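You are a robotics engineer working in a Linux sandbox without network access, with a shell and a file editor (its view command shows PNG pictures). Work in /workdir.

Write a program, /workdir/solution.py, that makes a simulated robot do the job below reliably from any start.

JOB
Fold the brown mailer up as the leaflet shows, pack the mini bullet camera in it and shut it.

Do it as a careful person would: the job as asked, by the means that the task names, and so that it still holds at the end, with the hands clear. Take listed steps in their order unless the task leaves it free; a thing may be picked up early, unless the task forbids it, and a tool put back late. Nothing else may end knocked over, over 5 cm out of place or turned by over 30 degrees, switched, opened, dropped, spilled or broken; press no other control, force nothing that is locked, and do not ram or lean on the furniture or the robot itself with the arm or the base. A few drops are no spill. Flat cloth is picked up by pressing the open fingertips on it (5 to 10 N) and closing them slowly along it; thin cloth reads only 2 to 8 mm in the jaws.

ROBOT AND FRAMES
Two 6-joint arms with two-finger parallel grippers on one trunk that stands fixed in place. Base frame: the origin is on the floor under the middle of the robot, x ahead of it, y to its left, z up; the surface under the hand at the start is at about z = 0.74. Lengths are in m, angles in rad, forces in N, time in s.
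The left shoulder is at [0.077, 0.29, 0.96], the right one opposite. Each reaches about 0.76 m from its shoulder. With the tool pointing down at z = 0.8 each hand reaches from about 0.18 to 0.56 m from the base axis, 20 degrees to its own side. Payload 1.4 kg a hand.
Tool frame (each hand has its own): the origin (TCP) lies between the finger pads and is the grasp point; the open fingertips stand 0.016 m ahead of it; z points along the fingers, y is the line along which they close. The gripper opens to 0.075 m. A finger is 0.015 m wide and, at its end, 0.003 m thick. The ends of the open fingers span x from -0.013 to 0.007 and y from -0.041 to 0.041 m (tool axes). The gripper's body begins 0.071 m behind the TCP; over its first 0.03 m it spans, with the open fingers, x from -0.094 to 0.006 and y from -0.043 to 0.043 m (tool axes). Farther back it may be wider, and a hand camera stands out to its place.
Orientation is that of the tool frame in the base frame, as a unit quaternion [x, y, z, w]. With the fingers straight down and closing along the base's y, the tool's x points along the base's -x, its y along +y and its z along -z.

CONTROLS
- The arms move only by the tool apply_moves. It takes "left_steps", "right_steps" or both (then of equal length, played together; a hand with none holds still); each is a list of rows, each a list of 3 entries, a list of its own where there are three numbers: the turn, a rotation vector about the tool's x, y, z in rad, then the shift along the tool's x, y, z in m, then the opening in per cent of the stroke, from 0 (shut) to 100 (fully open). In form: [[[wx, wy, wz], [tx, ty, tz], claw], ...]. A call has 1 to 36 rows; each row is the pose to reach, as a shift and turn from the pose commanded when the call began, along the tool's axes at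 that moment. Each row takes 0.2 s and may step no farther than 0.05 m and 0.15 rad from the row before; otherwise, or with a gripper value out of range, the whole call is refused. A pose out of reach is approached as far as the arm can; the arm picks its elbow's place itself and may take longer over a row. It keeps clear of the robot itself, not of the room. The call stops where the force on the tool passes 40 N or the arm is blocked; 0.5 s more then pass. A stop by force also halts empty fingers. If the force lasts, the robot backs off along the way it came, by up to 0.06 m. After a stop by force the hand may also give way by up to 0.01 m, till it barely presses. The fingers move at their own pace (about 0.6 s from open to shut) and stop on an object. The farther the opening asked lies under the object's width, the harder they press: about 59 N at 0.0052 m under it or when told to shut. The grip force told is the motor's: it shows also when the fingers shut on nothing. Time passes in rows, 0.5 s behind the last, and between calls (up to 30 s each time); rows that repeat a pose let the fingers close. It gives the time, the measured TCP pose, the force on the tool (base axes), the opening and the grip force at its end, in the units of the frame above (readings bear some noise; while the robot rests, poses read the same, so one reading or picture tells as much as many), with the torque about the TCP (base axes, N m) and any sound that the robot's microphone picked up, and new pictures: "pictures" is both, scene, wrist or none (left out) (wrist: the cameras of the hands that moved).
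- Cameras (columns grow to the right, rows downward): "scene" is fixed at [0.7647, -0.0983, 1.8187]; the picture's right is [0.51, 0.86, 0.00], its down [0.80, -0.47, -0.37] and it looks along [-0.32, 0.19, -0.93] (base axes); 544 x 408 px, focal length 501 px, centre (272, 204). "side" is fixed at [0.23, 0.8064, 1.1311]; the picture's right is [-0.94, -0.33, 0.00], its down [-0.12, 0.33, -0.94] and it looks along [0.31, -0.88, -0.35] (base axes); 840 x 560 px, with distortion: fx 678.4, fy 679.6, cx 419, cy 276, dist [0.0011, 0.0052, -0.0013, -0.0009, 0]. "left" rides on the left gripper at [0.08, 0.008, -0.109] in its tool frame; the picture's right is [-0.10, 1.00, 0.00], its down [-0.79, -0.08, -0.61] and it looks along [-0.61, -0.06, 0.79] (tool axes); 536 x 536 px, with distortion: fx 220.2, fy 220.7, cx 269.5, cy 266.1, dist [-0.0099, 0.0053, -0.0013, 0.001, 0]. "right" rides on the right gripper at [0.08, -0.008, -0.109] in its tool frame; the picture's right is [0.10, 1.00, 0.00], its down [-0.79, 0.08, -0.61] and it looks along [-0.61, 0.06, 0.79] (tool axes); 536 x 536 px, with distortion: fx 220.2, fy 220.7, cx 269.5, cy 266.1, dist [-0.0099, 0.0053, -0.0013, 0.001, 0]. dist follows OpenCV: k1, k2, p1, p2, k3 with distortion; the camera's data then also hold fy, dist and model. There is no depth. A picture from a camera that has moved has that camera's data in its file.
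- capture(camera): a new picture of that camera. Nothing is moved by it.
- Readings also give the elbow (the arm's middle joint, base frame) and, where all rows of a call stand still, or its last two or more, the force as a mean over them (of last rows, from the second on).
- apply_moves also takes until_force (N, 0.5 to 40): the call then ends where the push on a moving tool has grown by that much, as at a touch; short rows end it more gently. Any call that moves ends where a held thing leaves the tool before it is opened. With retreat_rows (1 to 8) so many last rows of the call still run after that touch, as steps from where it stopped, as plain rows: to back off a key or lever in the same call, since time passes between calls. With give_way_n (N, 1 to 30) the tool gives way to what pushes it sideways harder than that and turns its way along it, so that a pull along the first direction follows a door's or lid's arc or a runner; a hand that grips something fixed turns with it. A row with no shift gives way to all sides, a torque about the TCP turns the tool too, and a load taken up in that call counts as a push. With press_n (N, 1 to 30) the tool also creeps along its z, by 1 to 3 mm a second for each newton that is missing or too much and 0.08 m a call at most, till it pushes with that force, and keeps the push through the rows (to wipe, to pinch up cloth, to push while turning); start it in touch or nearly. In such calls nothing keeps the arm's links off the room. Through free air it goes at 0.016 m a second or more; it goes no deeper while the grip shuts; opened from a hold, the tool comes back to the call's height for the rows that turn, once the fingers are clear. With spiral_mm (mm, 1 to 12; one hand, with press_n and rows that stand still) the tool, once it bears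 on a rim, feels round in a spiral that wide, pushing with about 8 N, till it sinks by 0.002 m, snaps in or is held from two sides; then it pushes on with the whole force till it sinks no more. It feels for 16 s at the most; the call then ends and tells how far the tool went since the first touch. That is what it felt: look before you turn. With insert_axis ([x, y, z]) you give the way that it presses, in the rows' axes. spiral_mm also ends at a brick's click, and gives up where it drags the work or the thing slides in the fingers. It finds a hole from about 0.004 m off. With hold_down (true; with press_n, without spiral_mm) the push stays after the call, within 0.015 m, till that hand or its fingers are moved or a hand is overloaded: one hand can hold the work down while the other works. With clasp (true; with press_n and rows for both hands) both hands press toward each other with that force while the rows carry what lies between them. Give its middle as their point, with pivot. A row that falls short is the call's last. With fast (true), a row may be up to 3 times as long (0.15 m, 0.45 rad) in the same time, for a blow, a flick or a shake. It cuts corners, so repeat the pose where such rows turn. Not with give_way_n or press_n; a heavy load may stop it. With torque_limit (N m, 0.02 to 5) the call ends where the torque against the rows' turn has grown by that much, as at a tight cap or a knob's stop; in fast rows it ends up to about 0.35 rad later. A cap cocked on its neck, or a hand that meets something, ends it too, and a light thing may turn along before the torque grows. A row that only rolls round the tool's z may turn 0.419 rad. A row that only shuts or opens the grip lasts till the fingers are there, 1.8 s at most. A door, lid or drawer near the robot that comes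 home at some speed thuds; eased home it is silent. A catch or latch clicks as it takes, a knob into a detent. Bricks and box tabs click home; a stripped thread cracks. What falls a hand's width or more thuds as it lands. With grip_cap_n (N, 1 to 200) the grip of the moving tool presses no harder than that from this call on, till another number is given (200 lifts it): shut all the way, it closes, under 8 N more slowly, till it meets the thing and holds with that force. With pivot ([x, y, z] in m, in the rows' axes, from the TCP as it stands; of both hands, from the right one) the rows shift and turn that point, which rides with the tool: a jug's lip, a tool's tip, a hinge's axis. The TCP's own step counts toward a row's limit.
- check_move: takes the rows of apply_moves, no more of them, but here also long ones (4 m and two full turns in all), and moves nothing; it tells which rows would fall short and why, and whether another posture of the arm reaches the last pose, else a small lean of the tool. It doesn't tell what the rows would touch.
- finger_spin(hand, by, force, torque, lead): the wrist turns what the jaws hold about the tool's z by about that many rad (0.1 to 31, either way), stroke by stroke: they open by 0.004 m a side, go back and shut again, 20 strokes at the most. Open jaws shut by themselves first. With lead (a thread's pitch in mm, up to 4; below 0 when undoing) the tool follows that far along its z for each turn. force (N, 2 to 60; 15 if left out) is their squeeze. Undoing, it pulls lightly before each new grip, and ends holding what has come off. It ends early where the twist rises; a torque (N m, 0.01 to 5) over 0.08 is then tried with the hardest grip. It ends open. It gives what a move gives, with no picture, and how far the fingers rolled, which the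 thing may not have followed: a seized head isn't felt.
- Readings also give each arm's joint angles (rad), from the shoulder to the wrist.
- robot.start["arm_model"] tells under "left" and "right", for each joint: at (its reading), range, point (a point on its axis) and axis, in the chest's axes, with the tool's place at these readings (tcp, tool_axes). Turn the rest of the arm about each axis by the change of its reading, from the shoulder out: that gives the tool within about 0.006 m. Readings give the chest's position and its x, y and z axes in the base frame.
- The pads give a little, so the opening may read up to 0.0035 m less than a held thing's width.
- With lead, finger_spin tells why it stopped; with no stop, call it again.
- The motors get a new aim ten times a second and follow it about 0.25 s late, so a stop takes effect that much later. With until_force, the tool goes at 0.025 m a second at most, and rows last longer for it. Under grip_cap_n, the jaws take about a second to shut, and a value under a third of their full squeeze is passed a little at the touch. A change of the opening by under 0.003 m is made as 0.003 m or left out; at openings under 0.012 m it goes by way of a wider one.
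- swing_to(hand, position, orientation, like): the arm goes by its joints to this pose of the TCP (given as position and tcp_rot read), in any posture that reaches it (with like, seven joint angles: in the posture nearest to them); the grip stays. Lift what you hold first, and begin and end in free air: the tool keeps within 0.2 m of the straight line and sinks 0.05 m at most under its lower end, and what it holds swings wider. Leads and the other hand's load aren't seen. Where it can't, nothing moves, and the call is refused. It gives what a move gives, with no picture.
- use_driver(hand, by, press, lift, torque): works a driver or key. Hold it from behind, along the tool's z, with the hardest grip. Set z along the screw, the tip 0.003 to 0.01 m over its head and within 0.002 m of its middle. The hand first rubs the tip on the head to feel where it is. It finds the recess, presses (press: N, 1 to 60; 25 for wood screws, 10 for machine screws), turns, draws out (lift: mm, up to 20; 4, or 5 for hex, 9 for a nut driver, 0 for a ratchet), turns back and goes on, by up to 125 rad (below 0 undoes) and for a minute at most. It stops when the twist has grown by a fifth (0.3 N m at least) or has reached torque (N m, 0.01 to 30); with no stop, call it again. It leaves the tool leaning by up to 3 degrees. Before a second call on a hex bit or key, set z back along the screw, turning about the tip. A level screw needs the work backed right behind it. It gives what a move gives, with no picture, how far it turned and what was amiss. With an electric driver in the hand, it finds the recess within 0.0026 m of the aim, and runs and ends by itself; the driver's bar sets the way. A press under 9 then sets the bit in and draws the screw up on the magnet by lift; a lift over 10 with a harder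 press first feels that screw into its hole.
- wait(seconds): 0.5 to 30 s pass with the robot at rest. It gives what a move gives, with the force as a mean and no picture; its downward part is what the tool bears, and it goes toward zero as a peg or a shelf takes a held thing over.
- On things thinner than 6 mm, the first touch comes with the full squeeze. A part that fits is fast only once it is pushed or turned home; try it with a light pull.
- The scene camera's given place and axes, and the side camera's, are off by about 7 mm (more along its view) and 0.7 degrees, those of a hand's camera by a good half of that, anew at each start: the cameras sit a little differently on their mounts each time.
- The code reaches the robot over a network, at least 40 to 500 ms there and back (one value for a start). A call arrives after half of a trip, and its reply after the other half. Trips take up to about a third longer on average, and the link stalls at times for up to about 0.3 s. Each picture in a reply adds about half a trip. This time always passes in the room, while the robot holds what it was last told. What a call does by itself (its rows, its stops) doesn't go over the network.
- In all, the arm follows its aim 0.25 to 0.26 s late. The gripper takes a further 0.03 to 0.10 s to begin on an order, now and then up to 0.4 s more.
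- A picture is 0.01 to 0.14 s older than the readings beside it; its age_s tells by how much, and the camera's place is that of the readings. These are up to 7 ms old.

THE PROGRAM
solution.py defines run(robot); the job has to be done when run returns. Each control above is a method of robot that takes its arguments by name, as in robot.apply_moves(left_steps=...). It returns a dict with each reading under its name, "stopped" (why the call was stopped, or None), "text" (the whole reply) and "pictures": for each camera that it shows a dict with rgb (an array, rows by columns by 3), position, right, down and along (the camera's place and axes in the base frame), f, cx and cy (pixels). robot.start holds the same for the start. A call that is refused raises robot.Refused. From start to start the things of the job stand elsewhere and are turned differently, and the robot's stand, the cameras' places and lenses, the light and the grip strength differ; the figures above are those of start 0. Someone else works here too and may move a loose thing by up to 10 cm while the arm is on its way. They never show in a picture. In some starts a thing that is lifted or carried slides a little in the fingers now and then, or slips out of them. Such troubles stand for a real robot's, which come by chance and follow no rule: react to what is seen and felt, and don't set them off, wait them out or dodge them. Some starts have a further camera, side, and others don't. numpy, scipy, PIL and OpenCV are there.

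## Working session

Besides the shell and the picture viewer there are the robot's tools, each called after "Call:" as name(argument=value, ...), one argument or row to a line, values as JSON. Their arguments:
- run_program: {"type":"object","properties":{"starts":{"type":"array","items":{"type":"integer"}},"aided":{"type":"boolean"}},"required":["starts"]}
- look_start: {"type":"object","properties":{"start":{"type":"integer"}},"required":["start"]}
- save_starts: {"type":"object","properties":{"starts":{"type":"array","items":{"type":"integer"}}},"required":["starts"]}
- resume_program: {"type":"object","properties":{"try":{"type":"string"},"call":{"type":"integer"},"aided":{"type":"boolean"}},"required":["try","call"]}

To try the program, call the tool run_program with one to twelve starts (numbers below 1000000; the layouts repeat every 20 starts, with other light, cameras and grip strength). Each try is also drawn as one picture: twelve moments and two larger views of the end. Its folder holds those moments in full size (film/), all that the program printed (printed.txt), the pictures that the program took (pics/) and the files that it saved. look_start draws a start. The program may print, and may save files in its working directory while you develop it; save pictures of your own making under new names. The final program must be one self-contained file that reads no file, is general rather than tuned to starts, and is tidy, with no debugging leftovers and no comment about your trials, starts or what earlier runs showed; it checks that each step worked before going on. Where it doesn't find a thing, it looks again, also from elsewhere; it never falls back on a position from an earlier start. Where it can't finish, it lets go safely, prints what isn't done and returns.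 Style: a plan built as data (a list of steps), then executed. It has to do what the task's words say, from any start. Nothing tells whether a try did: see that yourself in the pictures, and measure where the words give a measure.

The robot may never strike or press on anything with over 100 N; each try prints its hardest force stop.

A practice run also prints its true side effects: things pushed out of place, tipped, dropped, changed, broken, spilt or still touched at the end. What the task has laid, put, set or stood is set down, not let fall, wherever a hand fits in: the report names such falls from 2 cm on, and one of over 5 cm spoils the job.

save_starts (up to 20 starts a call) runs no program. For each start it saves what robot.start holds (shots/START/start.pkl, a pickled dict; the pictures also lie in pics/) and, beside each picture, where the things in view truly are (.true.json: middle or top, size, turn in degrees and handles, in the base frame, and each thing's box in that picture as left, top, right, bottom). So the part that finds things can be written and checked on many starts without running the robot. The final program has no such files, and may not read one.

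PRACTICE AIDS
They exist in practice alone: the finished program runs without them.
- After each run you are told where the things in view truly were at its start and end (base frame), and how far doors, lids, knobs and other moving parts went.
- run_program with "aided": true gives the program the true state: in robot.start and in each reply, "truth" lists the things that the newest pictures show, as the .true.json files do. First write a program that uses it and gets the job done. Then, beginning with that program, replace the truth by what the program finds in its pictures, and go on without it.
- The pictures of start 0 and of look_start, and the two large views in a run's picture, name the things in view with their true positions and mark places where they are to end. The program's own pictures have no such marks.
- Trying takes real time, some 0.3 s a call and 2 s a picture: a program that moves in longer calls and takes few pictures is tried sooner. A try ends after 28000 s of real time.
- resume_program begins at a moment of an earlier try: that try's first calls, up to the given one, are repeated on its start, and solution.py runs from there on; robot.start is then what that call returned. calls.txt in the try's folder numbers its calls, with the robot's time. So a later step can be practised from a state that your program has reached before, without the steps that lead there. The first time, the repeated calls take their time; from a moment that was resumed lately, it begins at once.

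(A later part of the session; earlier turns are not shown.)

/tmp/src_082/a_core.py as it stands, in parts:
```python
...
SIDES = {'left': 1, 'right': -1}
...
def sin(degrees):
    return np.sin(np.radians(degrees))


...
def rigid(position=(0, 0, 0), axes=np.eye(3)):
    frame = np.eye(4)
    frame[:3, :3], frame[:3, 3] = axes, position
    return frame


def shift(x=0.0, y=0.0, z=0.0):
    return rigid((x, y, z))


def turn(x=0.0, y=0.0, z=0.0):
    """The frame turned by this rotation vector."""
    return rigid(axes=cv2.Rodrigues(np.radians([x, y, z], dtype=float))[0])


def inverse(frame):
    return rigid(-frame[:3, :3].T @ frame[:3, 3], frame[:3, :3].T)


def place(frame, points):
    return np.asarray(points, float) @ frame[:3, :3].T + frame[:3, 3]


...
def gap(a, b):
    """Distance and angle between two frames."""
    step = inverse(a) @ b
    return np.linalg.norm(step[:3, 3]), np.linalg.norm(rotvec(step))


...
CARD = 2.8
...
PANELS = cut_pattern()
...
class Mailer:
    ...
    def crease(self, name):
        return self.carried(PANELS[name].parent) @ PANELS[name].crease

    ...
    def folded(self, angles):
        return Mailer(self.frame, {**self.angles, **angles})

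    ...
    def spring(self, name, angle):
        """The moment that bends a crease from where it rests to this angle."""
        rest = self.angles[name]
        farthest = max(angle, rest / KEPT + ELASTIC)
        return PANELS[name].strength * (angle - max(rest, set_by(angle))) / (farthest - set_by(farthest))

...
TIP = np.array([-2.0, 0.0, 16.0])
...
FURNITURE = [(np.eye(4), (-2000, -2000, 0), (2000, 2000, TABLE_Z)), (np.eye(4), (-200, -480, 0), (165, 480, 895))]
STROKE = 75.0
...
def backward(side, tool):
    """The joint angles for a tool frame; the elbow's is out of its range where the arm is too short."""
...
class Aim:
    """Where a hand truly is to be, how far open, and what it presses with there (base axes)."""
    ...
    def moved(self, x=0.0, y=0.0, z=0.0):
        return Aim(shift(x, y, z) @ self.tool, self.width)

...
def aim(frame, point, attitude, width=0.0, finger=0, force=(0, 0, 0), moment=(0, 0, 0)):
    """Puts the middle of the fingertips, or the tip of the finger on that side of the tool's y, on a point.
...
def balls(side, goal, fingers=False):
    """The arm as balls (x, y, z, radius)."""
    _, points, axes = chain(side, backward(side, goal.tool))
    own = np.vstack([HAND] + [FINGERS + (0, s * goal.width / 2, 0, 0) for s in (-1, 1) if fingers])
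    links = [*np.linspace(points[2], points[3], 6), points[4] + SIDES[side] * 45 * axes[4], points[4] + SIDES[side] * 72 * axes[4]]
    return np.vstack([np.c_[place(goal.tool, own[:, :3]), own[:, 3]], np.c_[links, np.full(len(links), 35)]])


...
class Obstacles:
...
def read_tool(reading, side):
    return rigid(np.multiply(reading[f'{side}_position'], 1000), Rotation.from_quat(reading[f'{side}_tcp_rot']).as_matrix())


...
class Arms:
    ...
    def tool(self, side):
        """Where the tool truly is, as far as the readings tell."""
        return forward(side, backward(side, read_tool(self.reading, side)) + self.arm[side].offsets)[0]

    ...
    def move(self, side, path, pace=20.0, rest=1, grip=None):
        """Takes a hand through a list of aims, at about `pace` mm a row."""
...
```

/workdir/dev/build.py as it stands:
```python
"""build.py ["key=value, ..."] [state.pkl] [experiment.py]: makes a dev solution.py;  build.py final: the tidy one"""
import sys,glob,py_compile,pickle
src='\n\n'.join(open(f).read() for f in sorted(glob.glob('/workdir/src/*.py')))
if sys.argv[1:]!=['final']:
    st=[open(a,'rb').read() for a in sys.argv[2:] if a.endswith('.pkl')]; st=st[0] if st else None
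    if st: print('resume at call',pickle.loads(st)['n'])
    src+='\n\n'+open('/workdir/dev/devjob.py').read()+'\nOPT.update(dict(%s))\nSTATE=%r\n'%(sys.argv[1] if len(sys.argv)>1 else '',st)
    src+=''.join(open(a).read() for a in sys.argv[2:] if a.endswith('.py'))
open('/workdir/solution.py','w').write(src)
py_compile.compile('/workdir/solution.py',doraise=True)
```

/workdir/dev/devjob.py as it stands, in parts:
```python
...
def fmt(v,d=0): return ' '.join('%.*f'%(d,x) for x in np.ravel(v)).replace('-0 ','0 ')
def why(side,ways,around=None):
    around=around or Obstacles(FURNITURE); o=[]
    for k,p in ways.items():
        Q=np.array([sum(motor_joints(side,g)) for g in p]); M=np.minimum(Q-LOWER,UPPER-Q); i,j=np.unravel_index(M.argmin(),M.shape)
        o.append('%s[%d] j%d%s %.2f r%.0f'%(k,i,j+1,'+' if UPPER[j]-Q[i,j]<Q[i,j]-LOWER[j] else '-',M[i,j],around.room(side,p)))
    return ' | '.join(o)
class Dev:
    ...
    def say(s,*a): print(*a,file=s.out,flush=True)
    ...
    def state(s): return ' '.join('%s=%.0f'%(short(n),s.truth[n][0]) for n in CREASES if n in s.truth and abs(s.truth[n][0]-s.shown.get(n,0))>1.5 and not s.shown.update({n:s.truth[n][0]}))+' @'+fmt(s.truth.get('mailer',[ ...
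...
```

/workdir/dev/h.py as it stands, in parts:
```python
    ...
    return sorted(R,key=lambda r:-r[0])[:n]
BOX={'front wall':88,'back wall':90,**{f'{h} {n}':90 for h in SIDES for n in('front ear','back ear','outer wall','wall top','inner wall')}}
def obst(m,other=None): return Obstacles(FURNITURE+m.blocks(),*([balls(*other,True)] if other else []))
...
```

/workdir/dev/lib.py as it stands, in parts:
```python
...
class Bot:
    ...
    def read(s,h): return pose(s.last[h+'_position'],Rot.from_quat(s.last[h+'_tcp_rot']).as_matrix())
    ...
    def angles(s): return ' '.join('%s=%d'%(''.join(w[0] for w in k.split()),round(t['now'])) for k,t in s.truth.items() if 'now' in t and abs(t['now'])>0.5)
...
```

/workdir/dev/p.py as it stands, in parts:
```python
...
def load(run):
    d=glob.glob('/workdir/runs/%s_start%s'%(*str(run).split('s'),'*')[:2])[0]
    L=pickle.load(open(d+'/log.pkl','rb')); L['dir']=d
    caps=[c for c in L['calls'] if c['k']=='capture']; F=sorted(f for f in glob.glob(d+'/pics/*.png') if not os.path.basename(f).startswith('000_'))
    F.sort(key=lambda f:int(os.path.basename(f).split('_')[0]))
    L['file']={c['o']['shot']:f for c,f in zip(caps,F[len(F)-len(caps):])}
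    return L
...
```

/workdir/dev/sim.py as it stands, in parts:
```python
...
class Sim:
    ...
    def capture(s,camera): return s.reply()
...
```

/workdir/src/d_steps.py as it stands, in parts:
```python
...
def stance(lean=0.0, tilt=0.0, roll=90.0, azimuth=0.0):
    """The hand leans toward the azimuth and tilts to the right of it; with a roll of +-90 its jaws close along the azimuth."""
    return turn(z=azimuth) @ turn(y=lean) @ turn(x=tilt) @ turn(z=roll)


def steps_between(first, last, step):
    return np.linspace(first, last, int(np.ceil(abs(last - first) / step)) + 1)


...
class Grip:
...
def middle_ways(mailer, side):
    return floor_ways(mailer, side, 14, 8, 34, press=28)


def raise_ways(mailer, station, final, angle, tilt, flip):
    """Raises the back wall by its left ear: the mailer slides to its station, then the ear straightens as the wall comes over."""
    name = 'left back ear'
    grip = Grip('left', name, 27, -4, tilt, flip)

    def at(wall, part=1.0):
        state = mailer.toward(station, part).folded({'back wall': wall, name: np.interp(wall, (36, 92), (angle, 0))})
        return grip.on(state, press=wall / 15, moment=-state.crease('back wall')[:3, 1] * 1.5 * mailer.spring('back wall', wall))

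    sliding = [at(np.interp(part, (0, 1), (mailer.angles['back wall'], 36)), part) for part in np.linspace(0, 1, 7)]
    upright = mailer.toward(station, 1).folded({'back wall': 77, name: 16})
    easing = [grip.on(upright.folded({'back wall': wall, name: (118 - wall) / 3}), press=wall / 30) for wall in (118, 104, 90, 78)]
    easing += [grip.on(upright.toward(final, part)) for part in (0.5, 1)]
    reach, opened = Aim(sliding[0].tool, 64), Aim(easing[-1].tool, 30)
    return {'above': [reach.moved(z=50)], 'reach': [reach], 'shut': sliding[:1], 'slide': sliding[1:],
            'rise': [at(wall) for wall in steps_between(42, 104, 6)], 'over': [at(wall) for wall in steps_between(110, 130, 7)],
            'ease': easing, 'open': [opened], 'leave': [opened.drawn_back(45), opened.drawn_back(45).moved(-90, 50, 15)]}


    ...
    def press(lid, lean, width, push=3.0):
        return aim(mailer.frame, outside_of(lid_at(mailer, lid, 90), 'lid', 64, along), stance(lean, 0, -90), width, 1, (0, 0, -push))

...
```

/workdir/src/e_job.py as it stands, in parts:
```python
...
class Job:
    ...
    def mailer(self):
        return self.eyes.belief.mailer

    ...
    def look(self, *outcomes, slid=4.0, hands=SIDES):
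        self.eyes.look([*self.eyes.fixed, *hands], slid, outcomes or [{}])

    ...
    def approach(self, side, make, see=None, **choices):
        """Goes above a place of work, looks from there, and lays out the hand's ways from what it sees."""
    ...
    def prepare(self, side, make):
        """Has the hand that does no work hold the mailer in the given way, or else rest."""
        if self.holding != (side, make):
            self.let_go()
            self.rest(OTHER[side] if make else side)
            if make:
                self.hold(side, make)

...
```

```bash
cd /workdir && cat dev/p.py && cat > dev/blocked.py <<'EOF'
"""blocked.py runs..: how far the command lay from the reading in calls that were / were not stopped"""
exec(open('/workdir/dev/p.py').read())
import glob,re
rows=[]
for d in sorted(sum((glob.glob('/workdir/runs/%s_start*'%r) for r in sys.argv[1:]),[])):
    try: L=pickle.load(open(d+'/log.pkl','rb'))
    except Exception: continue
    cmd={}; prev=None
    for c in L['calls']:
        o=c['o']
        if c['k']=='swing_to':
            cmd[c['a']['hand']]=rigid(np.multiply(c['a']['position'],1e3),Rotation.from_quat(c['a']['orientation']).as_matrix())
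        if c['k']=='apply_moves':
            h='left' if 'left_steps' in c['a'] else 'right'; R=c['a'][h+'_steps']
            if h in cmd:
                k=len(R)
                if o['stopped']: k=min([int(x) for x in re.findall(r'row (\d+)',o['stopped'])]+[k])
                C=cmd[h]@rigid(np.multiply(R[k-1][1],1e3),Rotation.from_rotvec(R[k-1][0]).as_matrix())
                M=read_tool(prev if o['stopped'] else o,h)
                dq=backward(h,C)-backward(h,M)
                rows.append((d.split('/')[-1],c['n'],c['step'],*gap(M,C),dq,(o['stopped'] or '')[:60],k,len(R)))
                cmd[h]=C
            if o['stopped']:
                for s in SIDES: cmd[s]=read_tool(o,s)
        if c['k']!='capture': prev=o
ok=[r for r in rows if not r[6]]
print(len(ok))
for r in sorted(ok,key=lambda r:-r[3])[:25]: print(r[0],r[1],'S',r[2],'%.1f mm %.1f deg'%r[3:5],fmt(r[5]*1e3),r[7:])
print()
for r in sorted(ok,key=lambda r:-r[4])[:8]: print(r[0],r[1],'S',r[2],'%.1f mm %.1f deg'%r[3:5],fmt(r[5]*1e3),r[7:])
print()
for r in rows:
    if 'blocked' in r[6]: print(r[0],r[1],'S',r[2],'%.1f mm %.1f deg'%r[3:5],fmt(r[5]*1e3),r[7:])
EOF
python3 dev/blocked.py 074 078 080 081 082 083 087
```

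```text
"""Perception dev helpers."""
exec(open('/workdir/dev/h.py').read())
import json
def truth_belief(things,b=None):
    b=b or Belief()
    for t in things:
        n=t['name'].replace('brown mailer ','')
        if n=='brown mailer': b=b.changed('mailer',[t['centre'][0]*1e3,t['centre'][1]*1e3,t['yaw']+90])
        elif 'now' in t: b=b.changed(n,t['now'])
    return b
def draw(view,b,size=420,half=None):
    p=view.reading['pictures'][view.name]; K=np.vstack([np.c_[np.diag(view.focal),view.centre],(0,0,1)])
    im=cv2.undistort(p['rgb'],K,np.array(p.get('dist',np.zeros(5)),float))[...,::-1]; im=(255*(im/255.)**.8).astype('u1'); im[view.blind>0]=im[view.blind>0]*.6+(70,0,0)
    e,m=view.marks(b); px=view.project(view.frame(b),b.mailer.corners()); H,W=im.shape[:2]; lo=np.clip(px.min(0)-15,0,[W,H]); hi=np.clip(px.max(0)+15,0,[W,H]); c=(lo+hi)/2; z=size/max((hi-lo).max(),60)
    im=cv2.warpAffine(im,np.array([[z,0,size/2-c[0]*z],[0,z,size/2-c[1]*z]]),(size,size),flags=cv2.INTER_CUBIC)
    for q,o,k in zip((e.pixels-c)*z+size/2,e.outer,m): cv2.circle(im,tuple(np.round(q*16).astype(int)),16,((0,200,0) if o else (255,255,0)) if k>0 else ((0,0,255) if o else (255,0,255)),-1,cv2.LINE_AA,4)
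    return im
def sheet(O,cols=4):
    O=O+[O[0]*0]*(-len(O)%min(cols,len(O))); cv2.imwrite('/workdir/dev/m.png',np.vstack([np.hstack(O[i:i+cols]) for i in range(0,len(O),cols)]))
def load(run):
    d=glob.glob('/workdir/runs/%s_start%s'%(*str(run).split('s'),'*')[:2])[0]
    L=pickle.load(open(d+'/log.pkl','rb')); L['dir']=d
    caps=[c for c in L['calls'] if c['k']=='capture']; F=sorted(f for f in glob.glob(d+'/pics/*.png') if not os.path.basename(f).startswith('000_'))
    F.sort(key=lambda f:int(os.path.basename(f).split('_')[0]))
    L['file']={c['o']['shot']:f for c,f in zip(caps,F[len(F)-len(caps):])}
    return L
def views_of(L,i):
    O=[]
    for n,r in L['looks'][i]['readings'].items():
        f=L['file'][r['shot']]; assert f.endswith(n+'.png'),(f,n)
        O.append(View(n,{**r,'pictures':{n:{**r['pictures'][n],'rgb':cv2.imread(f)[...,::-1].copy()}}}))
    return O
5891
074_start21 156 S 6 150.2 mm 26.2 deg -1 150 86 204 124 3 (8, 8)
078_start41 424 S 14 149.1 mm 29.2 deg -5 132 100 255 -140 49 (4, 4)
082_start58 150 S 6 148.3 mm 26.3 deg -1 148 89 209 107 6 (8, 8)
074_start23 140 S 6 146.5 mm 26.0 deg 0 143 87 204 127 3 (8, 8)
078_start47 176 S 6 146.4 mm 25.3 deg -6 148 87 191 118 0 (8, 8)
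087_start69 188 S 6 145.6 mm 25.9 deg 1 148 86 204 114 1 (8, 8)
087_start70 120 S 6 144.9 mm 25.3 deg -3 143 95 187 122 2 (8, 8)
078_start33 136 S 6 144.7 mm 25.1 deg -1 142 92 185 128 -1 (8, 8)
087_start68 159 S 6 144.4 mm 25.6 deg 1 137 83 207 132 1 (8, 8)
080_start47 177 S 6 144.2 mm 25.4 deg 0 138 91 198 118 0 (8, 8)
082_start47 158 S 6 144.2 mm 25.3 deg -2 148 81 193 131 1 (8, 8)
080_start33 122 S 6 144.0 mm 25.4 deg 0 145 83 196 125 1 (8, 8)
082_start41 188 S 6 144.0 mm 24.4 deg 2 146 95 159 141 6 (8, 8)
087_start63 139 S 6 143.8 mm 25.2 deg -1 142 86 192 136 -4 (8, 8)
087_start65 138 S 6 143.5 mm 26.0 deg -2 141 85 212 109 8 (8, 8)
080_start44 139 S 6 143.3 mm 25.3 deg 2 143 91 192 115 5 (8, 8)
078_start33 345 S 14 143.0 mm 28.6 deg -4 125 102 257 -127 52 (4, 4)
087_start63 401 S 17 142.4 mm 27.1 deg -8 154 97 188 -186 46 (4, 4)
078_start41 154 S 6 141.4 mm 23.7 deg 3 155 82 150 145 1 (8, 8)
087_start66 138 S 6 141.1 mm 24.3 deg 2 147 92 162 132 6 (8, 8)
078_start49 197 S 6 141.0 mm 25.1 deg 1 146 86 184 129 6 (8, 8)
081_start41 137 S -1 140.6 mm 24.3 deg 2 145 86 169 140 -0 (8, 8)
080_start41 137 S 6 140.5 mm 24.3 deg 1 148 82 170 139 2 (8, 8)
082_start55 140 S 6 138.3 mm 24.2 deg 1 149 83 166 135 6 (8, 8)
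087_start63 384 S 17 133.5 mm 26.0 deg -7 150 84 185 -184 52 (4, 4)

078_start41 424 S 14 149.1 mm 29.2 deg -5 132 100 255 -140 49 (4, 4)
078_start33 345 S 14 143.0 mm 28.6 deg -4 125 102 257 -127 52 (4, 4)
087_start63 401 S 17 142.4 mm 27.1 deg -8 154 97 188 -186 46 (4, 4)
082_start58 150 S 6 148.3 mm 26.3 deg -1 148 89 209 107 6 (8, 8)
074_start21 156 S 6 150.2 mm 26.2 deg -1 150 86 204 124 3 (8, 8)
087_start63 384 S 17 133.5 mm 26.0 deg -7 150 84 185 -184 52 (4, 4)
087_start65 138 S 6 143.5 mm 26.0 deg -2 141 85 212 109 8 (8, 8)
074_start23 140 S 6 146.5 mm 26.0 deg 0 143 87 204 127 3 (8, 8)

074_start27 158 S 5 97.3 mm 7.5 deg -47 358 -347 5 -74 -140 (17, 17)
074_start29 53 S 2 117.6 mm 22.2 deg 14 173 63 148 10 -12 (4, 4)
078_start47 160 S 5 97.1 mm 7.6 deg -46 349 -336 -7 -73 -141 (17, 17)
078_start49 54 S 2 119.3 mm 22.6 deg 11 175 62 153 10 -14 (4, 4)
078_start49 69 S 2 121.2 mm 22.8 deg 7 178 63 151 5 -15 (4, 4)
078_start49 84 S 2 123.8 mm 23.1 deg 9 184 62 151 -3 -22 (4, 4)
078_start49 99 S 2 125.6 mm 23.3 deg 6 185 63 151 3 -22 (4, 4)
082_start58 134 S 5 92.8 mm 10.8 deg -61 434 -493 157 -123 -169 (27, 27)
087_start62 117 S 5 91.5 mm 16.9 deg 2 162 52 30 -159 23 (4, 4)
087_start62 132 S 5 106.5 mm 20.6 deg 5 165 61 123 -67 22 (4, 4)
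087_start62 163 S 5 102.8 mm 19.1 deg -1 150 83 86 -80 18 (9, 9)
087_start62 180 S 5 103.2 mm 18.9 deg 2 147 87 83 -82 7 (9, 9)
087_start62 198 S 5 102.4 mm 18.7 deg 3 150 82 86 -61 15 (9, 9)
087_start62 216 S 5 102.4 mm 18.7 deg 2 150 84 82 -74 6 (9, 9)
087_start62 233 S 5 103.1 mm 18.9 deg 4 151 82 86 -78 8 (9, 9)
087_start62 250 S 5 102.8 mm 18.9 deg 3 151 81 86 -79 6 (9, 9)
087_start69 37 S 2 101.9 mm 10.3 deg 18 235 -160 -146 -121 98 (6, 6)
087_start69 155 S 5 95.9 mm 7.2 deg -43 350 -340 1 -71 -133 (17, 17)
```

```bash
cd /workdir && cat > dev/q.py <<'EOF'
exec(open('/workdir/dev/p.py').read())
L=load(sys.argv[1])
for c in L['calls']:
    if c['n'] in map(int,sys.argv[2:]):
        print(c['n'],c['o']['text'][:900]); 
        h='left' if 'left_steps' in c['a'] else 'right'
        for r in c['a'].get(h+'_steps',[])[-12:]: print('  ',fmt(np.degrees(r[0]),1),'|',fmt(np.multiply(r[1],1e3),1),'|',r[2])
EOF
python3 dev/q.py 087s62 162 163 | cut -c1-700; sed -i 's/^for r in rows:/for r in rows:\n    if r[2] in (2,5) and r[3]>85 and "-v" in sys.argv and not r[6]: print("ok",r[0],r[1],"S",r[2],"%.1f mm %.1f deg"%r[3:5],fmt(r[5]*1e3),r[7:])/' dev/blocked.py; python3 dev/blocked.py 087 -v | grep '^ok' | awk '$(NF)=="9)" || $(NF)=="4)"' | head -50
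```

```text
162 t: 263.3
left_position: [0.3553, 0.0848, 0.761]
left_tcp_rot: [0.764, 0.639, -0.096, 0.014]
left_contact_force: [-0.7, 0.0, 4.7]
left_ft_torque: [0.04, -0.1, 0.01]
left_width: 0.0749
left_grip_force: 0.1
left_joint angles: [0.648, 0.705, 0.0, 1.772, 0.682, 1.379, -1.103]
left_elbow: [0.2122, 0.1851, 1.1611]
right_position: [0.3575, -0.3049, 0.9211]
right_tcp_rot: [-0.019, 1.0, 0.011, -0.005]
right_contact_force: [0.0, -0.9, 0.7]
right_ft_torque: [-0.01, 0.05, -0.02]
right_width: 0.0749
right_grip_force: 0.1
right_joint angles: [-0.021, 0.297, 0.0, 1.721, 1.134, 1.548, -0.059]
right_elbow: [0.157, -0.302, 1.212]
left joints allow a turn about the tool's z of: [0.873, -3.316]
chest position: [-0.0002, -0.0001, 0.9601]
chest axes: [[1.0, 0.0, 0.0001], [0.0, 1.0, 0.0], [-0.0001, 0.0, 1.0]]
stops so far: 3
   -0.0 -0.0 0.0 | 0.7 0.4 3.7 | 100.0
   -0.0 -0.0 -0.0 | 1.3 0.8 7.4 | 100.0
   -0.0 -0.0 0.0 | 2.0 1.2 11.0 | 100.0
   -0.0 -0.0 -0.0 | 2.6 1.6 14.7 | 100.0
   -0.0 -0.0 -0.0 | 2.6 1.6 14.7 | 100.0
163 t: 266.4
left_position: [0.3579, 0.087, 0.7608]
left_tcp_rot: [0.765, 0.638, -0.085, 0.013]
left_contact_force: [0.0, 0.1, 1.4]
left_ft_torque: [-0.02, -0.05, 0.01]
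left_width: 0.0749
left_grip_force: 0.0
left_joint angles: [0.648, 0.705, 0.0, 1.773, 0.677, 1.398, -1.105]
left_elbow: [0.2122, 0.1851, 1.1611]
right_position: [0.3575, -0.3048, 0.9211]
right_tcp_rot: [-0.019, 1.0, 0.011, -0.005]
right_contact_force: [-0.4, 0.4, -0.7]
right_ft_torque: [0.04, -0.02, 0.01]
right_width: 0.0749
right_grip_force: 0.1
right_joint angles: [-0.019, 0.297, 0.0, 1.721, 1.134, 1.548, -0.059]
right_elbow: [0.157, -0.302, 1.212]
left joints allow a turn about the tool's z of: [0.873, -3.316]
chest position: [-0.0001, -0.0001, 0.9601]
chest axes: [[1.0, 0.0, 0.0], [0.0, 1.0, 0.0], [0.0, 0.0, 1.0]]
stops so far: 4
stopped in row 9 (left hand): the arm was blocked (hand on something outside); the commanded 
   2.1 0.5 -0.6 | 4.4 -9.5 5.5 | 100.0
   4.3 1.1 -1.2 | 8.7 -19.2 10.6 | 100.0
   6.4 1.6 -1.8 | 13.0 -28.9 15.2 | 100.0
   8.4 2.1 -2.3 | 16.9 -37.9 19.7 | 100.0
   10.5 2.6 -3.0 | 21.3 -47.5 25.4 | 100.0
   12.6 3.2 -3.6 | 25.9 -57.4 31.0 | 100.0
   14.8 3.7 -4.3 | 30.4 -67.4 36.2 | 100.0
   16.9 4.3 -5.0 | 34.9 -77.5 40.9 | 100.0
   16.9 4.3 -5.0 | 34.9 -77.5 40.9 | 100.0
ok 087_start62 116 S 5 92.0 mm 16.7 deg 15 129 81 30 -165 28 (9, 9)
ok 087_start62 131 S 5 106.4 mm 20.3 deg 10 131 86 123 -72 28 (9, 9)
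ok 087_start62 146 S 5 108.3 mm 20.6 deg 5 136 84 129 -62 27 (9, 9)
ok 087_start62 147 S 5 110.5 mm 20.7 deg 0 158 79 113 -68 19 (4, 4)
ok 087_start63 103 S 5 88.7 mm 15.5 deg 18 127 75 23 -146 32 (9, 9)
ok 087_start63 104 S 5 88.1 mm 15.2 deg 4 146 65 11 -145 15 (4, 4)
ok 087_start66 103 S 5 90.5 mm 16.0 deg 16 128 73 28 -157 32 (9, 9)
ok 087_start66 104 S 5 90.1 mm 16.0 deg 3 144 63 22 -159 15 (4, 4)
ok 087_start68 107 S 5 87.2 mm 15.4 deg 14 124 79 20 -150 25 (9, 9)
ok 087_start68 108 S 5 89.0 mm 15.8 deg 1 146 69 12 -157 10 (4, 4)
ok 087_start69 33 S 2 125.8 mm 24.1 deg -9 130 90 194 22 -28 (9, 9)
ok 087_start69 34 S 2 129.7 mm 24.5 deg -4 155 88 179 20 -20 (4, 4)
ok 087_start69 52 S 2 119.9 mm 22.5 deg -2 141 90 152 14 -36 (9, 9)
ok 087_start69 53 S 2 122.6 mm 22.3 deg 7 161 89 131 22 -22 (4, 4)
ok 087_start69 119 S 5 88.5 mm 15.6 deg 14 125 79 22 -150 27 (9, 9)
ok 087_start69 120 S 5 89.3 mm 15.7 deg 1 141 72 11 -155 20 (4, 4)
ok 087_start69 169 S 5 95.1 mm 17.0 deg -2 137 78 69 -66 22 (9, 9)
ok 087_start69 170 S 5 98.6 mm 17.0 deg -7 155 76 53 -73 13 (4, 4)
```

```bash
cd /workdir && cat > dev/y20.py <<'EOF'

def edge_ways(mailer, along=42, tilt=25, push=10.0, most=52, lean=-8):
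    name = 'front wall'
    length, rest = PANELS[name].length, mailer.angles[name]

    def at(angle, push=0.0, clear=0.0):
        face = inverse(mailer.frame) @ mailer.folded({name: angle}).face(name)
        point = place(face, (length + clear, -along, -CARD / 2)) + (0, 0, 7 * sin(tilt))
        force = face[:3, 2] * max(mailer.spring(name, angle), 0) / length - face[:3, 0] * push
        return aim(mailer.frame, point, stance(lean, -tilt, -90), 60, -1, force)

    def down(goal, force):
        return replace(goal, force=goal.force + (0, 0, -force), moment=goal.moment + np.cross(goal.tool[:3, :3] @ (TIP + (0, -30, 0)), (0, 0, -force)))

    last = at(most - 12, clear=14)
    return {'above': [at(rest, clear=9).moved(z=35)], 'land': [down(at(rest, clear=9), 3)], 'push': [down(at(rest), 3), down(at(rest, push), 3)],
            'lift': [at(angle, push) for angle in steps_between(rest, most, 5)], 'leave': [Aim(at(most - 12).tool, 60), Aim(last.tool, 60).moved(z=30)]}

def experiment(job, D):
    arms, side = job.arms, 'left'
    job.prepare('right', middle_ways)
    for push in (10,):
        ways = job.approach(side, partial(edge_ways, push=push))
        higher = arms.press(side, *ways['land']); D.say('higher', higher)
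        ways = {key: [replace(goal, tool=shift(z=higher) @ goal.tool) for goal in way] for key, way in ways.items()}
        def tell(tag):
            D.capture(camera='side'); I = inverse(job.mailer.frame); T = I @ arms.tool(side); r = arms.reading
            D.say('    #%d' % D.n, tag, 'tip', fmt(place(T, TIP + (0, -30, 0)), 1), 'F', fmt(I[:3, :3] @ r['left_contact_force']), D.state())
        tell('land')
        arms.move(side, ways['push'], pace=10); tell('push')
        L = ways['lift']
        for i in range(0, len(L), 3):
            arms.move(side, L[i:i + 3], pace=10, rest=0); tell('lift%d' % i)
        arms.move(side, ways['leave']); tell('left')
        job.look({'front wall': 20})
EOF
cat dev/h.py | head -40; python3 dev/build.py "last=4" runs/087_start62/state_5_90.pkl dev/y20.py
cat > /tmp/t.py <<'EOF'
exec(open('/workdir/dev/h.py').read()); exec(open('/workdir/dev/y20.py').read())
m=Mailer(shift(425,20,740)@turn(z=-2)).folded({'back wall':66,'left back ear':20})
hold=middle_ways(m,'right')['land'][0]
for tilt in (0,12,25,37):
  for lean in (-8,):
    w=edge_ways(m,tilt=tilt,lean=lean)
    print(tilt,lean,why('left',w,Obstacles(FURNITURE,balls('right',hold,True))))
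EOF
python3 /tmp/t.py
```

```text
"""Harness: loads src/*.py and the dev wrapper into one namespace."""
import os; os.environ['OMP_NUM_THREADS']=os.environ['OPENBLAS_NUM_THREADS']='1'
import sys,copy,pickle,glob,time,json,numpy as np
for _f in sorted(glob.glob('/workdir/src/*.py'))+['/workdir/dev/devjob.py']: exec(compile(open(_f).read(),_f,'exec'),globals())
LAY=[(401,100,10),(338,140,-38),(272,145,-11),(380,175,27),(336,168,12),(297,50,-5),(384,150,22),(422,157,32),(282,57,-18),(405,43,27),(301,111,16),(365,201,10),(325,133,-12),(249,291,-17),(415,76,-34),(379,108,-35),(341,141,-12),(399,140,35),(321,131,30),(349,166,5)]
def mailer_at(x,y,yaw,ang={}): return Mailer(shift(x,y,TABLE_Z)@turn(z=yaw)).folded(ang)
def flat(w): return [g for v in w.values() for g in v]
def rank(side,make,around,n=3,**ch):
    R=[]
    for v in product(*ch.values()):
        p=flat(make(**dict(zip(ch,v)))); m,r=reach_margin(side,p),around.room(side,p); R.append((round(float(min(m/.15,r/15)),1),round(float(m),2),round(r),v))
    return sorted(R,key=lambda r:-r[0])[:n]
BOX={'front wall':88,'back wall':90,**{f'{h} {n}':90 for h in SIDES for n in('front ear','back ear','outer wall','wall top','inner wall')}}
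def obst(m,other=None): return Obstacles(FURNITURE+m.blocks(),*([balls(*other,True)] if other else []))
def nearest(side,path,m,other=None,skip=()):
    R=[]
    for i,g in enumerate(path):
        B=balls(side,g)
        for n,(F,lo,hi) in zip(['table','stand']+list(PANELS),FURNITURE+m.blocks()):
            if n in skip: continue
            p=place(inverse(F),B[:,:3]); d=np.linalg.norm(p-np.clip(p,lo,hi),axis=1)-B[:,3]; R.append((round(d.min()),i,int(d.argmin()),n))
        if other:
            C=balls(*other,True); d=np.linalg.norm(B[:,None,:3]-C[:,:3],axis=2)-B[:,3:]-C[:,3]-10; R.append((round(d.min()),i,tuple(map(int,np.unravel_index(d.argmin(),d.shape))),'arm'))
    return sorted(R,key=lambda r:r[0])[0]
resume at call 90
0 -8 above[0] j4+ 0.94 r-7 | land[0] j4+ 1.06 r1 | push[0] j4+ 1.05 r-7 | lift[11] j4+ 1.03 r-30 | leave[1] j4+ 0.78 r-23
12 -8 above[0] j3+ 0.99 r21 | land[0] j3+ 0.95 r11 | push[0] j3+ 0.98 r2 | lift[0] j3+ 1.03 r2 | leave[1] j4+ 0.97 r7
25 -8 above[0] j3+ 0.82 r34 | land[0] j3+ 0.78 r23 | push[0] j3+ 0.82 r14 | lift[0] j3+ 0.87 r14 | leave[0] j3+ 0.91 r19
37 -8 above[0] j3+ 0.70 r45 | land[0] j3+ 0.66 r34 | push[0] j3+ 0.70 r26 | lift[0] j3+ 0.76 r26 | leave[0] j3+ 0.79 r32
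```

Call:
resume_program(
  try="087_start62",
  call=90,
  aided=true,
)

```text
start 62: the program ran to its end; ended at 228 s after 47 calls; force stops 0; side effects: none; picture: runs/088_start62/film.png
truly, at the start (base frame, m): brown mailer middle [0.272, 0.145, 0.741], turned -101.0 degrees; mini bullet camera middle [0.378, -0.123, 0.761], turned -137.0 degrees; brown mailer inside top [0.276, 0.144, 0.743], turned -101.0 degrees; brown mailer right wall top middle [0.243, -0.007, 0.741], turned to 0.0 degrees (shut 90.0, open 0.0); brown mailer right inner wall middle [0.237, -0.038, 0.741], turned to 0.0 degrees (shut 90.0, open 0.0); brown mailer right outer wall middle [0.249, 0.025, 0.741], turned to -0.0 degrees (shut 90.0, open 0.0); brown mailer right back ear middle [0.331, 0.018, 0.741], turned to 0.0 degrees (shut 90.0, open 0.0); brown mailer right front ear middle [0.17, 0.049, 0.741], turned to -0.0 degrees (shut 90.0, open 0.0); brown mailer left outer wall middle [0.295, 0.265, 0.741], turned to -0.0 degrees (shut 90.0, open 0.0); brown mailer left back ear middle [0.373, 0.241, 0.741], turned to 0.0 degrees (shut 90.0, open 0.0); brown mailer left wall top middle [0.301, 0.297, 0.741], turned to 0.0 degrees (shut 90.0, open 0.0); brown mailer back wall middle [0.354, 0.13, 0.741], turned to -0.0 degrees (shut 90.0, open 0.0); brown mailer right lid wing middle [0.415, 0.013, 0.741], turned to 0.0 degrees (shut 90.0, open 0.0); brown mailer left inner wall middle [0.307, 0.328, 0.741], turned to 0.0 degrees (shut 90.0, open 0.0); brown mailer left front ear middle [0.213, 0.272, 0.741], turned to -0.0 degrees (shut 90.0, open 0.0); brown mailer left lid wing middle [0.453, 0.216, 0.741], turned to 0.0 degrees (shut 90.0,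 open 0.0)
truly, at the end (base frame, m): brown mailer middle [0.414, 0.018, 0.741], turned -97.0 degrees; mini bullet camera middle [0.408, -0.41, 0.761], turned 179.0 degrees; brown mailer inside top [0.418, 0.018, 0.743], turned -97.0 degrees; brown mailer left inner wall middle [0.437, 0.204, 0.743], turned to 0.0 degrees (shut 90.0, open 0.0); brown mailer right inner wall middle [0.392, -0.167, 0.742], turned to -0.0 degrees (shut 90.0, open 0.0); brown mailer left wall top middle [0.433, 0.172, 0.742], turned to 1.0 degrees (shut 90.0, open 0.0); brown mailer left front ear middle [0.347, 0.141, 0.742], turned to 1.2 degrees (shut 90.0, open 0.0); brown mailer right wall top middle [0.396, -0.135, 0.742], turned to -0.1 degrees (shut 90.0, open 0.0); brown mailer left outer wall middle [0.429, 0.14, 0.742], turned to 0.3 degrees (shut 90.0, open 0.0); brown mailer right lid wing middle [0.502, -0.096, 0.842], turned to 0.1 degrees (shut 90.0, open 0.0); brown mailer right outer wall middle [0.4, -0.103, 0.742], turned to 0.1 degrees (shut 90.0, open 0.0); brown mailer left back ear middle [0.484, 0.122, 0.77], turned to 22.5 degrees (shut 90.0, open 0.0); brown mailer right back ear middle [0.466, -0.102, 0.767], turned to -0.2 degrees (shut 90.0, open 0.0); brown mailer left lid wing middle [0.527, 0.109, 0.842], turned to -0.9 degrees (shut 90.0, open 0.0); brown mailer right front ear middle [0.32, -0.085, 0.742], turned to 0.4 degrees (shut 90.0, open 0.0); brown mailer front wall middle [0.332, 0.028, 0.742], turned to 0.1 degrees (shut 90.0, open 0.0)
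truly, parts that move: brown mailer right wall top turns from 90 (shut) to 0 (open) degrees: 0 at the start, -0.1 to 0 on the way, -0.1 at the end; brown mailer right inner wall turns from 90 (shut) to 0 (open) degrees: 0 at the start, 0 to 0 on the way, -0 at the end; brown mailer right outer wall turns from 90 (shut) to 0 (open) degrees: -0 at the start, -0 to 0.5 on the way, 0.1 at the end; brown mailer right back ear turns from 90 (shut) to 0 (open) degrees: 0 at the start, -0.2 to 0.1 on the way, -0.2 at the end; brown mailer right front ear turns from 90 (shut) to 0 (open) degrees: -0 at the start, -0 to 0.4 on the way, 0.4 at the end; brown mailer left outer wall turns from 90 (shut) to 0 (open) degrees: -0 at the start, -2.1 to 1.9 on the way, 0.3 at the end; brown mailer left back ear turns from 90 (shut) to 0 (open) degrees: 0 at the start, 0 to 97.9 on the way, 22.5 at the end; brown mailer left wall top turns from 90 (shut) to 0 (open) degrees: 0 at the start, 0 to 1.8 on the way, 1 at the end
left []
```

```bash
cd /workdir && cut -c1-200 runs/088_start62/dev.txt; ls runs/088_start62/pics | tail -22 | tr '\n' ' '
```

```text
  L0 #95 ssr q0.93 0s | bw=66 lbe=22 @407 20 -4 | d 9 -4 -0  
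  L1 #102 ssl q0.94 0s |  @407 21 -4 | d 10 -4 -0  
  L2 #106 ssl q0.89 0s |  @407 21 -4 | d 9 -3 -0  
higher -3.187982772839746
    #112 land tip -122.9 42.4 3.7 F 1 1 6  @407 21 -4
    #114 push tip -100.7 44.5 4.2 F -13 2 6  @412 19 -6
    #116 lift0 tip -99.9 44.3 8.5 F -9 1 -3 fw=4 @412 19 -6
    #118 lift3 tip -74.0 44.3 25.4 F -8 2 -4 fw=0 @414 18 -7
    #120 lift6 tip -74.7 47.5 32.1 F -6 -1 -4  @414 18 -7
    #122 lift9 tip -75.2 51.0 37.0 F -5 0 -1  @414 18 -7
    #124 left tip -109.3 45.0 74.4 F 0 1 -2  @414 18 -7
  L3 #128 sslr q0.83 1s |  @414 18 -7 | d 10 -3 -0  
END []
136_side.json 136_side.png 139_side.json 139_side.png 141_side.json 141_side.png 143_side.json 143_side.png 145_side.json 145_side.png 147_side.json 147_side.png 149_side.json 149_side.png 151_scene.json 151_scene.png 152_side.json 152_side.png 153_left.json 153_left.png 154_right.json 154_right.png 
```

```bash
cd /workdir && cat dev/crop.py dev/fing.py | head -40; python3 - <<'EOF'
import cv2,numpy as np
O=[]
for n in (139,141,143,145):
    im=cv2.imread(f'/workdir/runs/088_start62/pics/{n}_side.png'); O.append(im)
cv2.imwrite('/workdir/dev/m.png',np.vstack([np.hstack([cv2.resize(o,None,fx=.6,fy=.6) for o in O[:2]]),np.hstack([cv2.resize(o,None,fx=.6,fy=.6) for o in O[2:]])]))
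EOF
```

```text
"""crop.py run x0 y0 x1 y1 cols scale names... -> dev/m.png"""
import sys
from PIL import Image, ImageDraw
run=sys.argv[1]; box=tuple(map(int,sys.argv[2:6])); cols=int(sys.argv[6]); sc=float(sys.argv[7]); ims=[]
for n in sys.argv[8:]:
    im=Image.open('/workdir/runs/%s/pics/%s.png'%(run,n if '_' in n else n+'_side')).convert('RGB').crop(box).point(lambda v:255*(v/255)**.8)
    im=im.resize((int(im.width*sc),int(im.height*sc)),Image.LANCZOS); ImageDraw.Draw(im).text((4,4),n,fill=(255,255,0)); ims.append(im)
w,h=ims[0].size; W=Image.new('RGB',(w*min(cols,len(ims)),h*((len(ims)+cols-1)//cols)))
for i,im in enumerate(ims): W.paste(im,((i%cols)*w,(i//cols)*h))
W.save('/workdir/dev/m.png')
"""fing.py run hand call... : believed fingers (and true mailer angles at the believed place) drawn on the side picture of these capture calls"""
exec(open('/workdir/dev/p.py').read())
L=load(sys.argv[1]); h=sys.argv[2]; O=[]; C={c['n']:c for c in L['calls']}
for n in map(int,sys.argv[3:]):
    c=C[n]; prev=[x for x in L['calls'] if x['n']<n and x['k']!='capture'][-1]; o=c['o']; name=list(o['pictures'])[0]
    b=unplain([l for l in L['looks'] if l['n']<=n+2][-1]['after']); r={**prev['o'],**o}
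    for t in o.get('truth',[]):
        if 'now' in t: b=b.changed(t['name'].replace('brown mailer ',''),t['now'])
    v=View(name,{**r,'pictures':{name:{**o['pictures'][name],'rgb':cv2.imread(L['file'][o['shot']])[...,::-1].copy()}}})
    T=chain(h,b.arm_joints(h,r))[0]; w=r[h+'_width']*1e3; F=v.frame(b)
    p=v.reading['pictures'][name]; K=np.vstack([np.c_[np.diag(v.focal),v.centre],(0,0,1)])
    im=cv2.undistort(p['rgb'],K,np.array(p.get('dist',np.zeros(5)),float))[...,::-1]; im=(255*(im/255.)**.6).astype('u1')
    cen=v.project(F,place(T,(0,0,5))); size=440; z=3.2
    im=cv2.warpAffine(im,np.array([[z,0,size/2-cen[0]*z],[0,z,size/2-cen[1]*z]]),(size,size),flags=cv2.INTER_CUBIC)
    def dots(P,col):
        for q in (v.project(F,P)-cen)*z+size/2: cv2.circle(im,tuple(np.round(q*16).astype(int)),16,col,-1,cv2.LINE_AA,4)
    for s in(-1,1): dots(place(T,BLADE[::3]*(1,.5,1)+(0,s*(w+FINGER)/2,0)),(0,0,255))
    dots(v.edges(b).points,(0,200,0)); cv2.putText(im,str(n),(3,12),0,.4,(0,255,255)); O.append(im)
sheet(O,3)
```

View /workdir/dev/m.png

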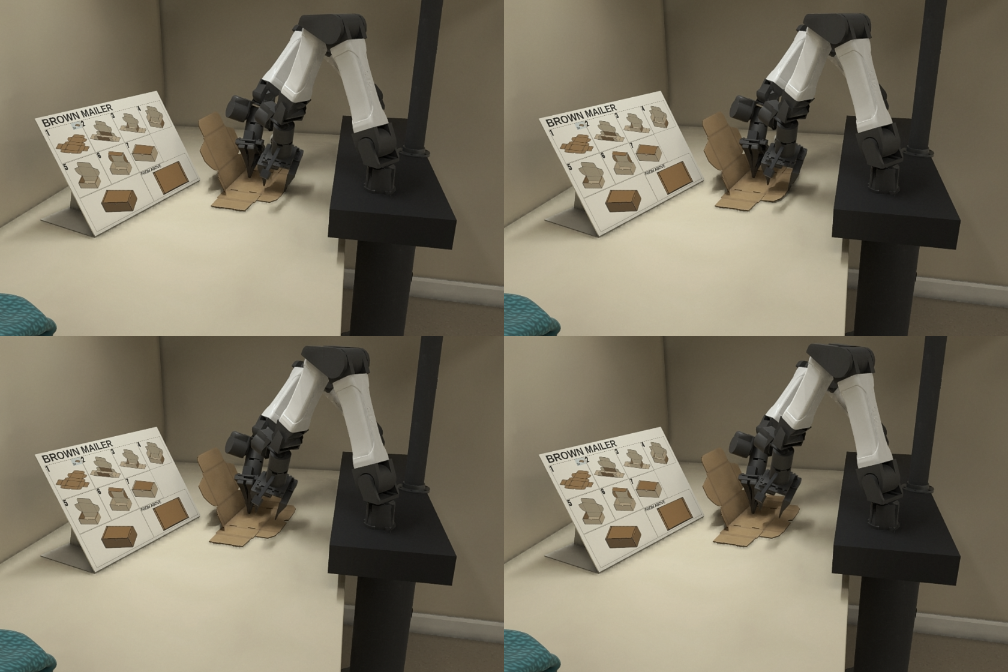

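```bash
cd /workdir && cat > dev/y21.py <<'EOF'

def experiment(job, D):
    arms, side = job.arms, 'left'
    job.prepare('right', None)
    def ways_for(press, inset=-35):
        def at(push=0.0, lift=0.0):
            return aim(job.mailer.crease('front wall'), (inset, -40, CARD / 2 + lift), stance(-8, -10, 90), STROKE, 1, (0, 0, -push))
        return {'above': [at(lift=20)], 'land': [at(press)]}
    job.approach(side, lambda m: ways_for(0))
    def tell(tag):
        r = arms.reading; dq = backward(side, arms.arm[side].commanded) - backward(side, read_tool(r, side))
        D.say('    #%d' % D.n, tag, 'F', fmt(r['left_contact_force']), 'dq', fmt(dq * 1e3), '%.0f %.0f' % gap(arms.arm[side].commanded, read_tool(r, side)), 't%.1f' % r['t'])
    for presses, rest in (((24,), 1), ((28,), 1), ((31,), 1), ((34,), 1), ((34,), 0), ((20, 31), 1), ((20, 28, 34), 1), ((20, 31, 31), 8), ((25,), 12)):
        free = ways_for(0)['land'][0]
        arms.move(side, [free.moved(z=9)]); arms.move(side, [free.moved(z=-6)], pace=5)
        try:
            for p in presses:
                arms.move(side, ways_for(p)['land'], rest=rest); tell('%s rest %d p%d' % (presses, rest, p))
        except Trouble as e: D.say('   ', presses, rest, p, 'STOP')
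    arms.move(side, [free.moved(z=30)])
EOF
python3 dev/build.py "last=4" runs/087_start62/state_5_90.pkl dev/y21.py
```

```text
resume at call 90
```

Call:
resume_program(
  try="087_start62",
  call=90,
)

```text
start 62: the program ran to its end; ended at 258 s after 43 calls; force stops 0; side effects: none; picture: runs/089_start62/film.png
truly, at the start (base frame, m): brown mailer middle [0.272, 0.145, 0.741], turned -101.0 degrees; mini bullet camera middle [0.378, -0.123, 0.761], turned -137.0 degrees; brown mailer inside top [0.276, 0.144, 0.743], turned -101.0 degrees; brown mailer right wall top middle [0.243, -0.007, 0.741], turned to 0.0 degrees (shut 90.0, open 0.0); brown mailer right inner wall middle [0.237, -0.038, 0.741], turned to 0.0 degrees (shut 90.0, open 0.0); brown mailer right outer wall middle [0.249, 0.025, 0.741], turned to -0.0 degrees (shut 90.0, open 0.0); brown mailer right back ear middle [0.331, 0.018, 0.741], turned to 0.0 degrees (shut 90.0, open 0.0); brown mailer right front ear middle [0.17, 0.049, 0.741], turned to -0.0 degrees (shut 90.0, open 0.0); brown mailer left outer wall middle [0.295, 0.265, 0.741], turned to -0.0 degrees (shut 90.0, open 0.0); brown mailer left back ear middle [0.373, 0.241, 0.741], turned to 0.0 degrees (shut 90.0, open 0.0); brown mailer left wall top middle [0.301, 0.297, 0.741], turned to 0.0 degrees (shut 90.0, open 0.0); brown mailer back wall middle [0.354, 0.13, 0.741], turned to -0.0 degrees (shut 90.0, open 0.0); brown mailer right lid wing middle [0.415, 0.013, 0.741], turned to 0.0 degrees (shut 90.0, open 0.0); brown mailer left inner wall middle [0.307, 0.328, 0.741], turned to 0.0 degrees (shut 90.0, open 0.0); brown mailer left front ear middle [0.213, 0.272, 0.741], turned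 to -0.0 degrees (shut 90.0, open 0.0); brown mailer left lid wing middle [0.453, 0.216, 0.741], turned to 0.0 degrees (shut 90.0, open 0.0)
truly, at the end (base frame, m): brown mailer middle [0.407, 0.02, 0.741], turned -94.0 degrees; mini bullet camera middle [0.408, -0.41, 0.761], turned 179.0 degrees; brown mailer inside top [0.411, 0.02, 0.743], turned -94.0 degrees; brown mailer left inner wall middle [0.419, 0.206, 0.743], turned to 0.0 degrees (shut 90.0, open 0.0); brown mailer right inner wall middle [0.395, -0.166, 0.742], turned to -0.0 degrees (shut 90.0, open 0.0); brown mailer left wall top middle [0.417, 0.175, 0.742], turned to 1.2 degrees (shut 90.0, open 0.0); brown mailer right wall top middle [0.397, -0.134, 0.742], turned to -0.1 degrees (shut 90.0, open 0.0); brown mailer left front ear middle [0.333, 0.139, 0.742], turned to 1.3 degrees (shut 90.0, open 0.0); brown mailer left outer wall middle [0.415, 0.142, 0.742], turned to 0.7 degrees (shut 90.0, open 0.0); brown mailer left lid wing middle [0.513, 0.117, 0.843], turned to -0.9 degrees (shut 90.0, open 0.0); brown mailer right lid wing middle [0.5, -0.089, 0.843], turned to 0.1 degrees (shut 90.0, open 0.0); brown mailer left back ear middle [0.471, 0.128, 0.77], turned to 22.5 degrees (shut 90.0, open 0.0); brown mailer right outer wall middle [0.399, -0.102, 0.742], turned to 0.0 degrees (shut 90.0, open 0.0); brown mailer right back ear middle [0.465, -0.097, 0.767], turned to -0.2 degrees (shut 90.0, open 0.0); brown mailer right front ear middle [0.318, -0.088, 0.742], turned to 0.4 degrees (shut 90.0, open 0.0); brown mailer front wall middle [0.324, 0.026, 0.742], turned to 0.5 degrees (shut 90.0, open 0.0)
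truly, parts that move: brown mailer right wall top turns from 90 (shut) to 0 (open) degrees: 0 at the start, -0.1 to 0 on the way, -0.1 at the end; brown mailer right inner wall turns from 90 (shut) to 0 (open) degrees: 0 at the start, 0 to 0 on the way, -0 at the end; brown mailer right outer wall turns from 90 (shut) to 0 (open) degrees: -0 at the start, -0 to -0 on the way, 0 at the end; brown mailer right back ear turns from 90 (shut) to 0 (open) degrees: 0 at the start, -0.2 to 0 on the way, -0.2 at the end; brown mailer right front ear turns from 90 (shut) to 0 (open) degrees: -0 at the start, -0 to 0.4 on the way, 0.4 at the end; brown mailer left outer wall turns from 90 (shut) to 0 (open) degrees: -0 at the start, -0 to 0.7 on the way, 0.7 at the end; brown mailer left back ear turns from 90 (shut) to 0 (open) degrees: 0 at the start, 0 to 22.5 on the way, 22.5 at the end; brown mailer left wall top turns from 90 (shut) to 0 (open) degrees: 0 at the start, 0 to 1.2 on the way, 1.2 at the end
left []
```

```bash
cd /workdir && cut -c1-150 runs/089_start62/dev.txt
```

```text
  L0 #95 ssl q0.94 0s | bw=66 lbe=22 @407 20 -4 | d 9 -3 0  
    #99 (24,) rest 1 p24 F 0 1 22 dq 3 103 39 -108 -134 -25 61 8 t178.1
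    #102 (28,) rest 1 p28 F 1 1 25 dq 1 124 43 -125 -160 -32 71 10 t184.5
    #105 (31,) rest 1 p31 F 0 0 28 dq 0 135 56 -145 -179 -35 79 11 t191.3
    #108 (34,) rest 1 p34 F 1 1 30 dq 2 148 57 -166 -197 -38 87 12 t198.5
    #111 (34,) rest 0 p34 F 1 1 29 dq 0 150 55 -158 -198 -40 86 12 t205.8
    #114 (20, 31) rest 1 p20 F 0 2 15 dq 0 83 32 -90 -114 -23 49 7 t212.5
    #115 (20, 31) rest 1 p31 F 0 0 27 dq 2 137 48 -147 -178 -34 79 11 t214.1
    #118 (20, 28, 34) rest 1 p20 F 1 0 16 dq 1 83 32 -88 -114 -22 49 7 t220.5
    #119 (20, 28, 34) rest 1 p28 F 0 0 24 dq 2 119 51 -132 -161 -30 71 10 t222.0
    #120 (20, 28, 34) rest 1 p34 F 1 1 30 dq 1 146 58 -163 -198 -39 86 12 t223.4
    #123 (20, 31, 31) rest 8 p20 F 0 1 16 dq 1 85 30 -86 -114 -20 50 7 t231.4
    #124 (20, 31, 31) rest 8 p31 F 0 1 27 dq 0 136 54 -145 -179 -35 80 11 t234.4
    #125 (20, 31, 31) rest 8 p31 F -2 2 27 dq 0 136 54 -145 -179 -35 80 11 t237.0
    #128 (25,) rest 12 p25 F 0 1 21 dq 1 109 40 -111 -143 -28 63 9 t246.1
END []
```

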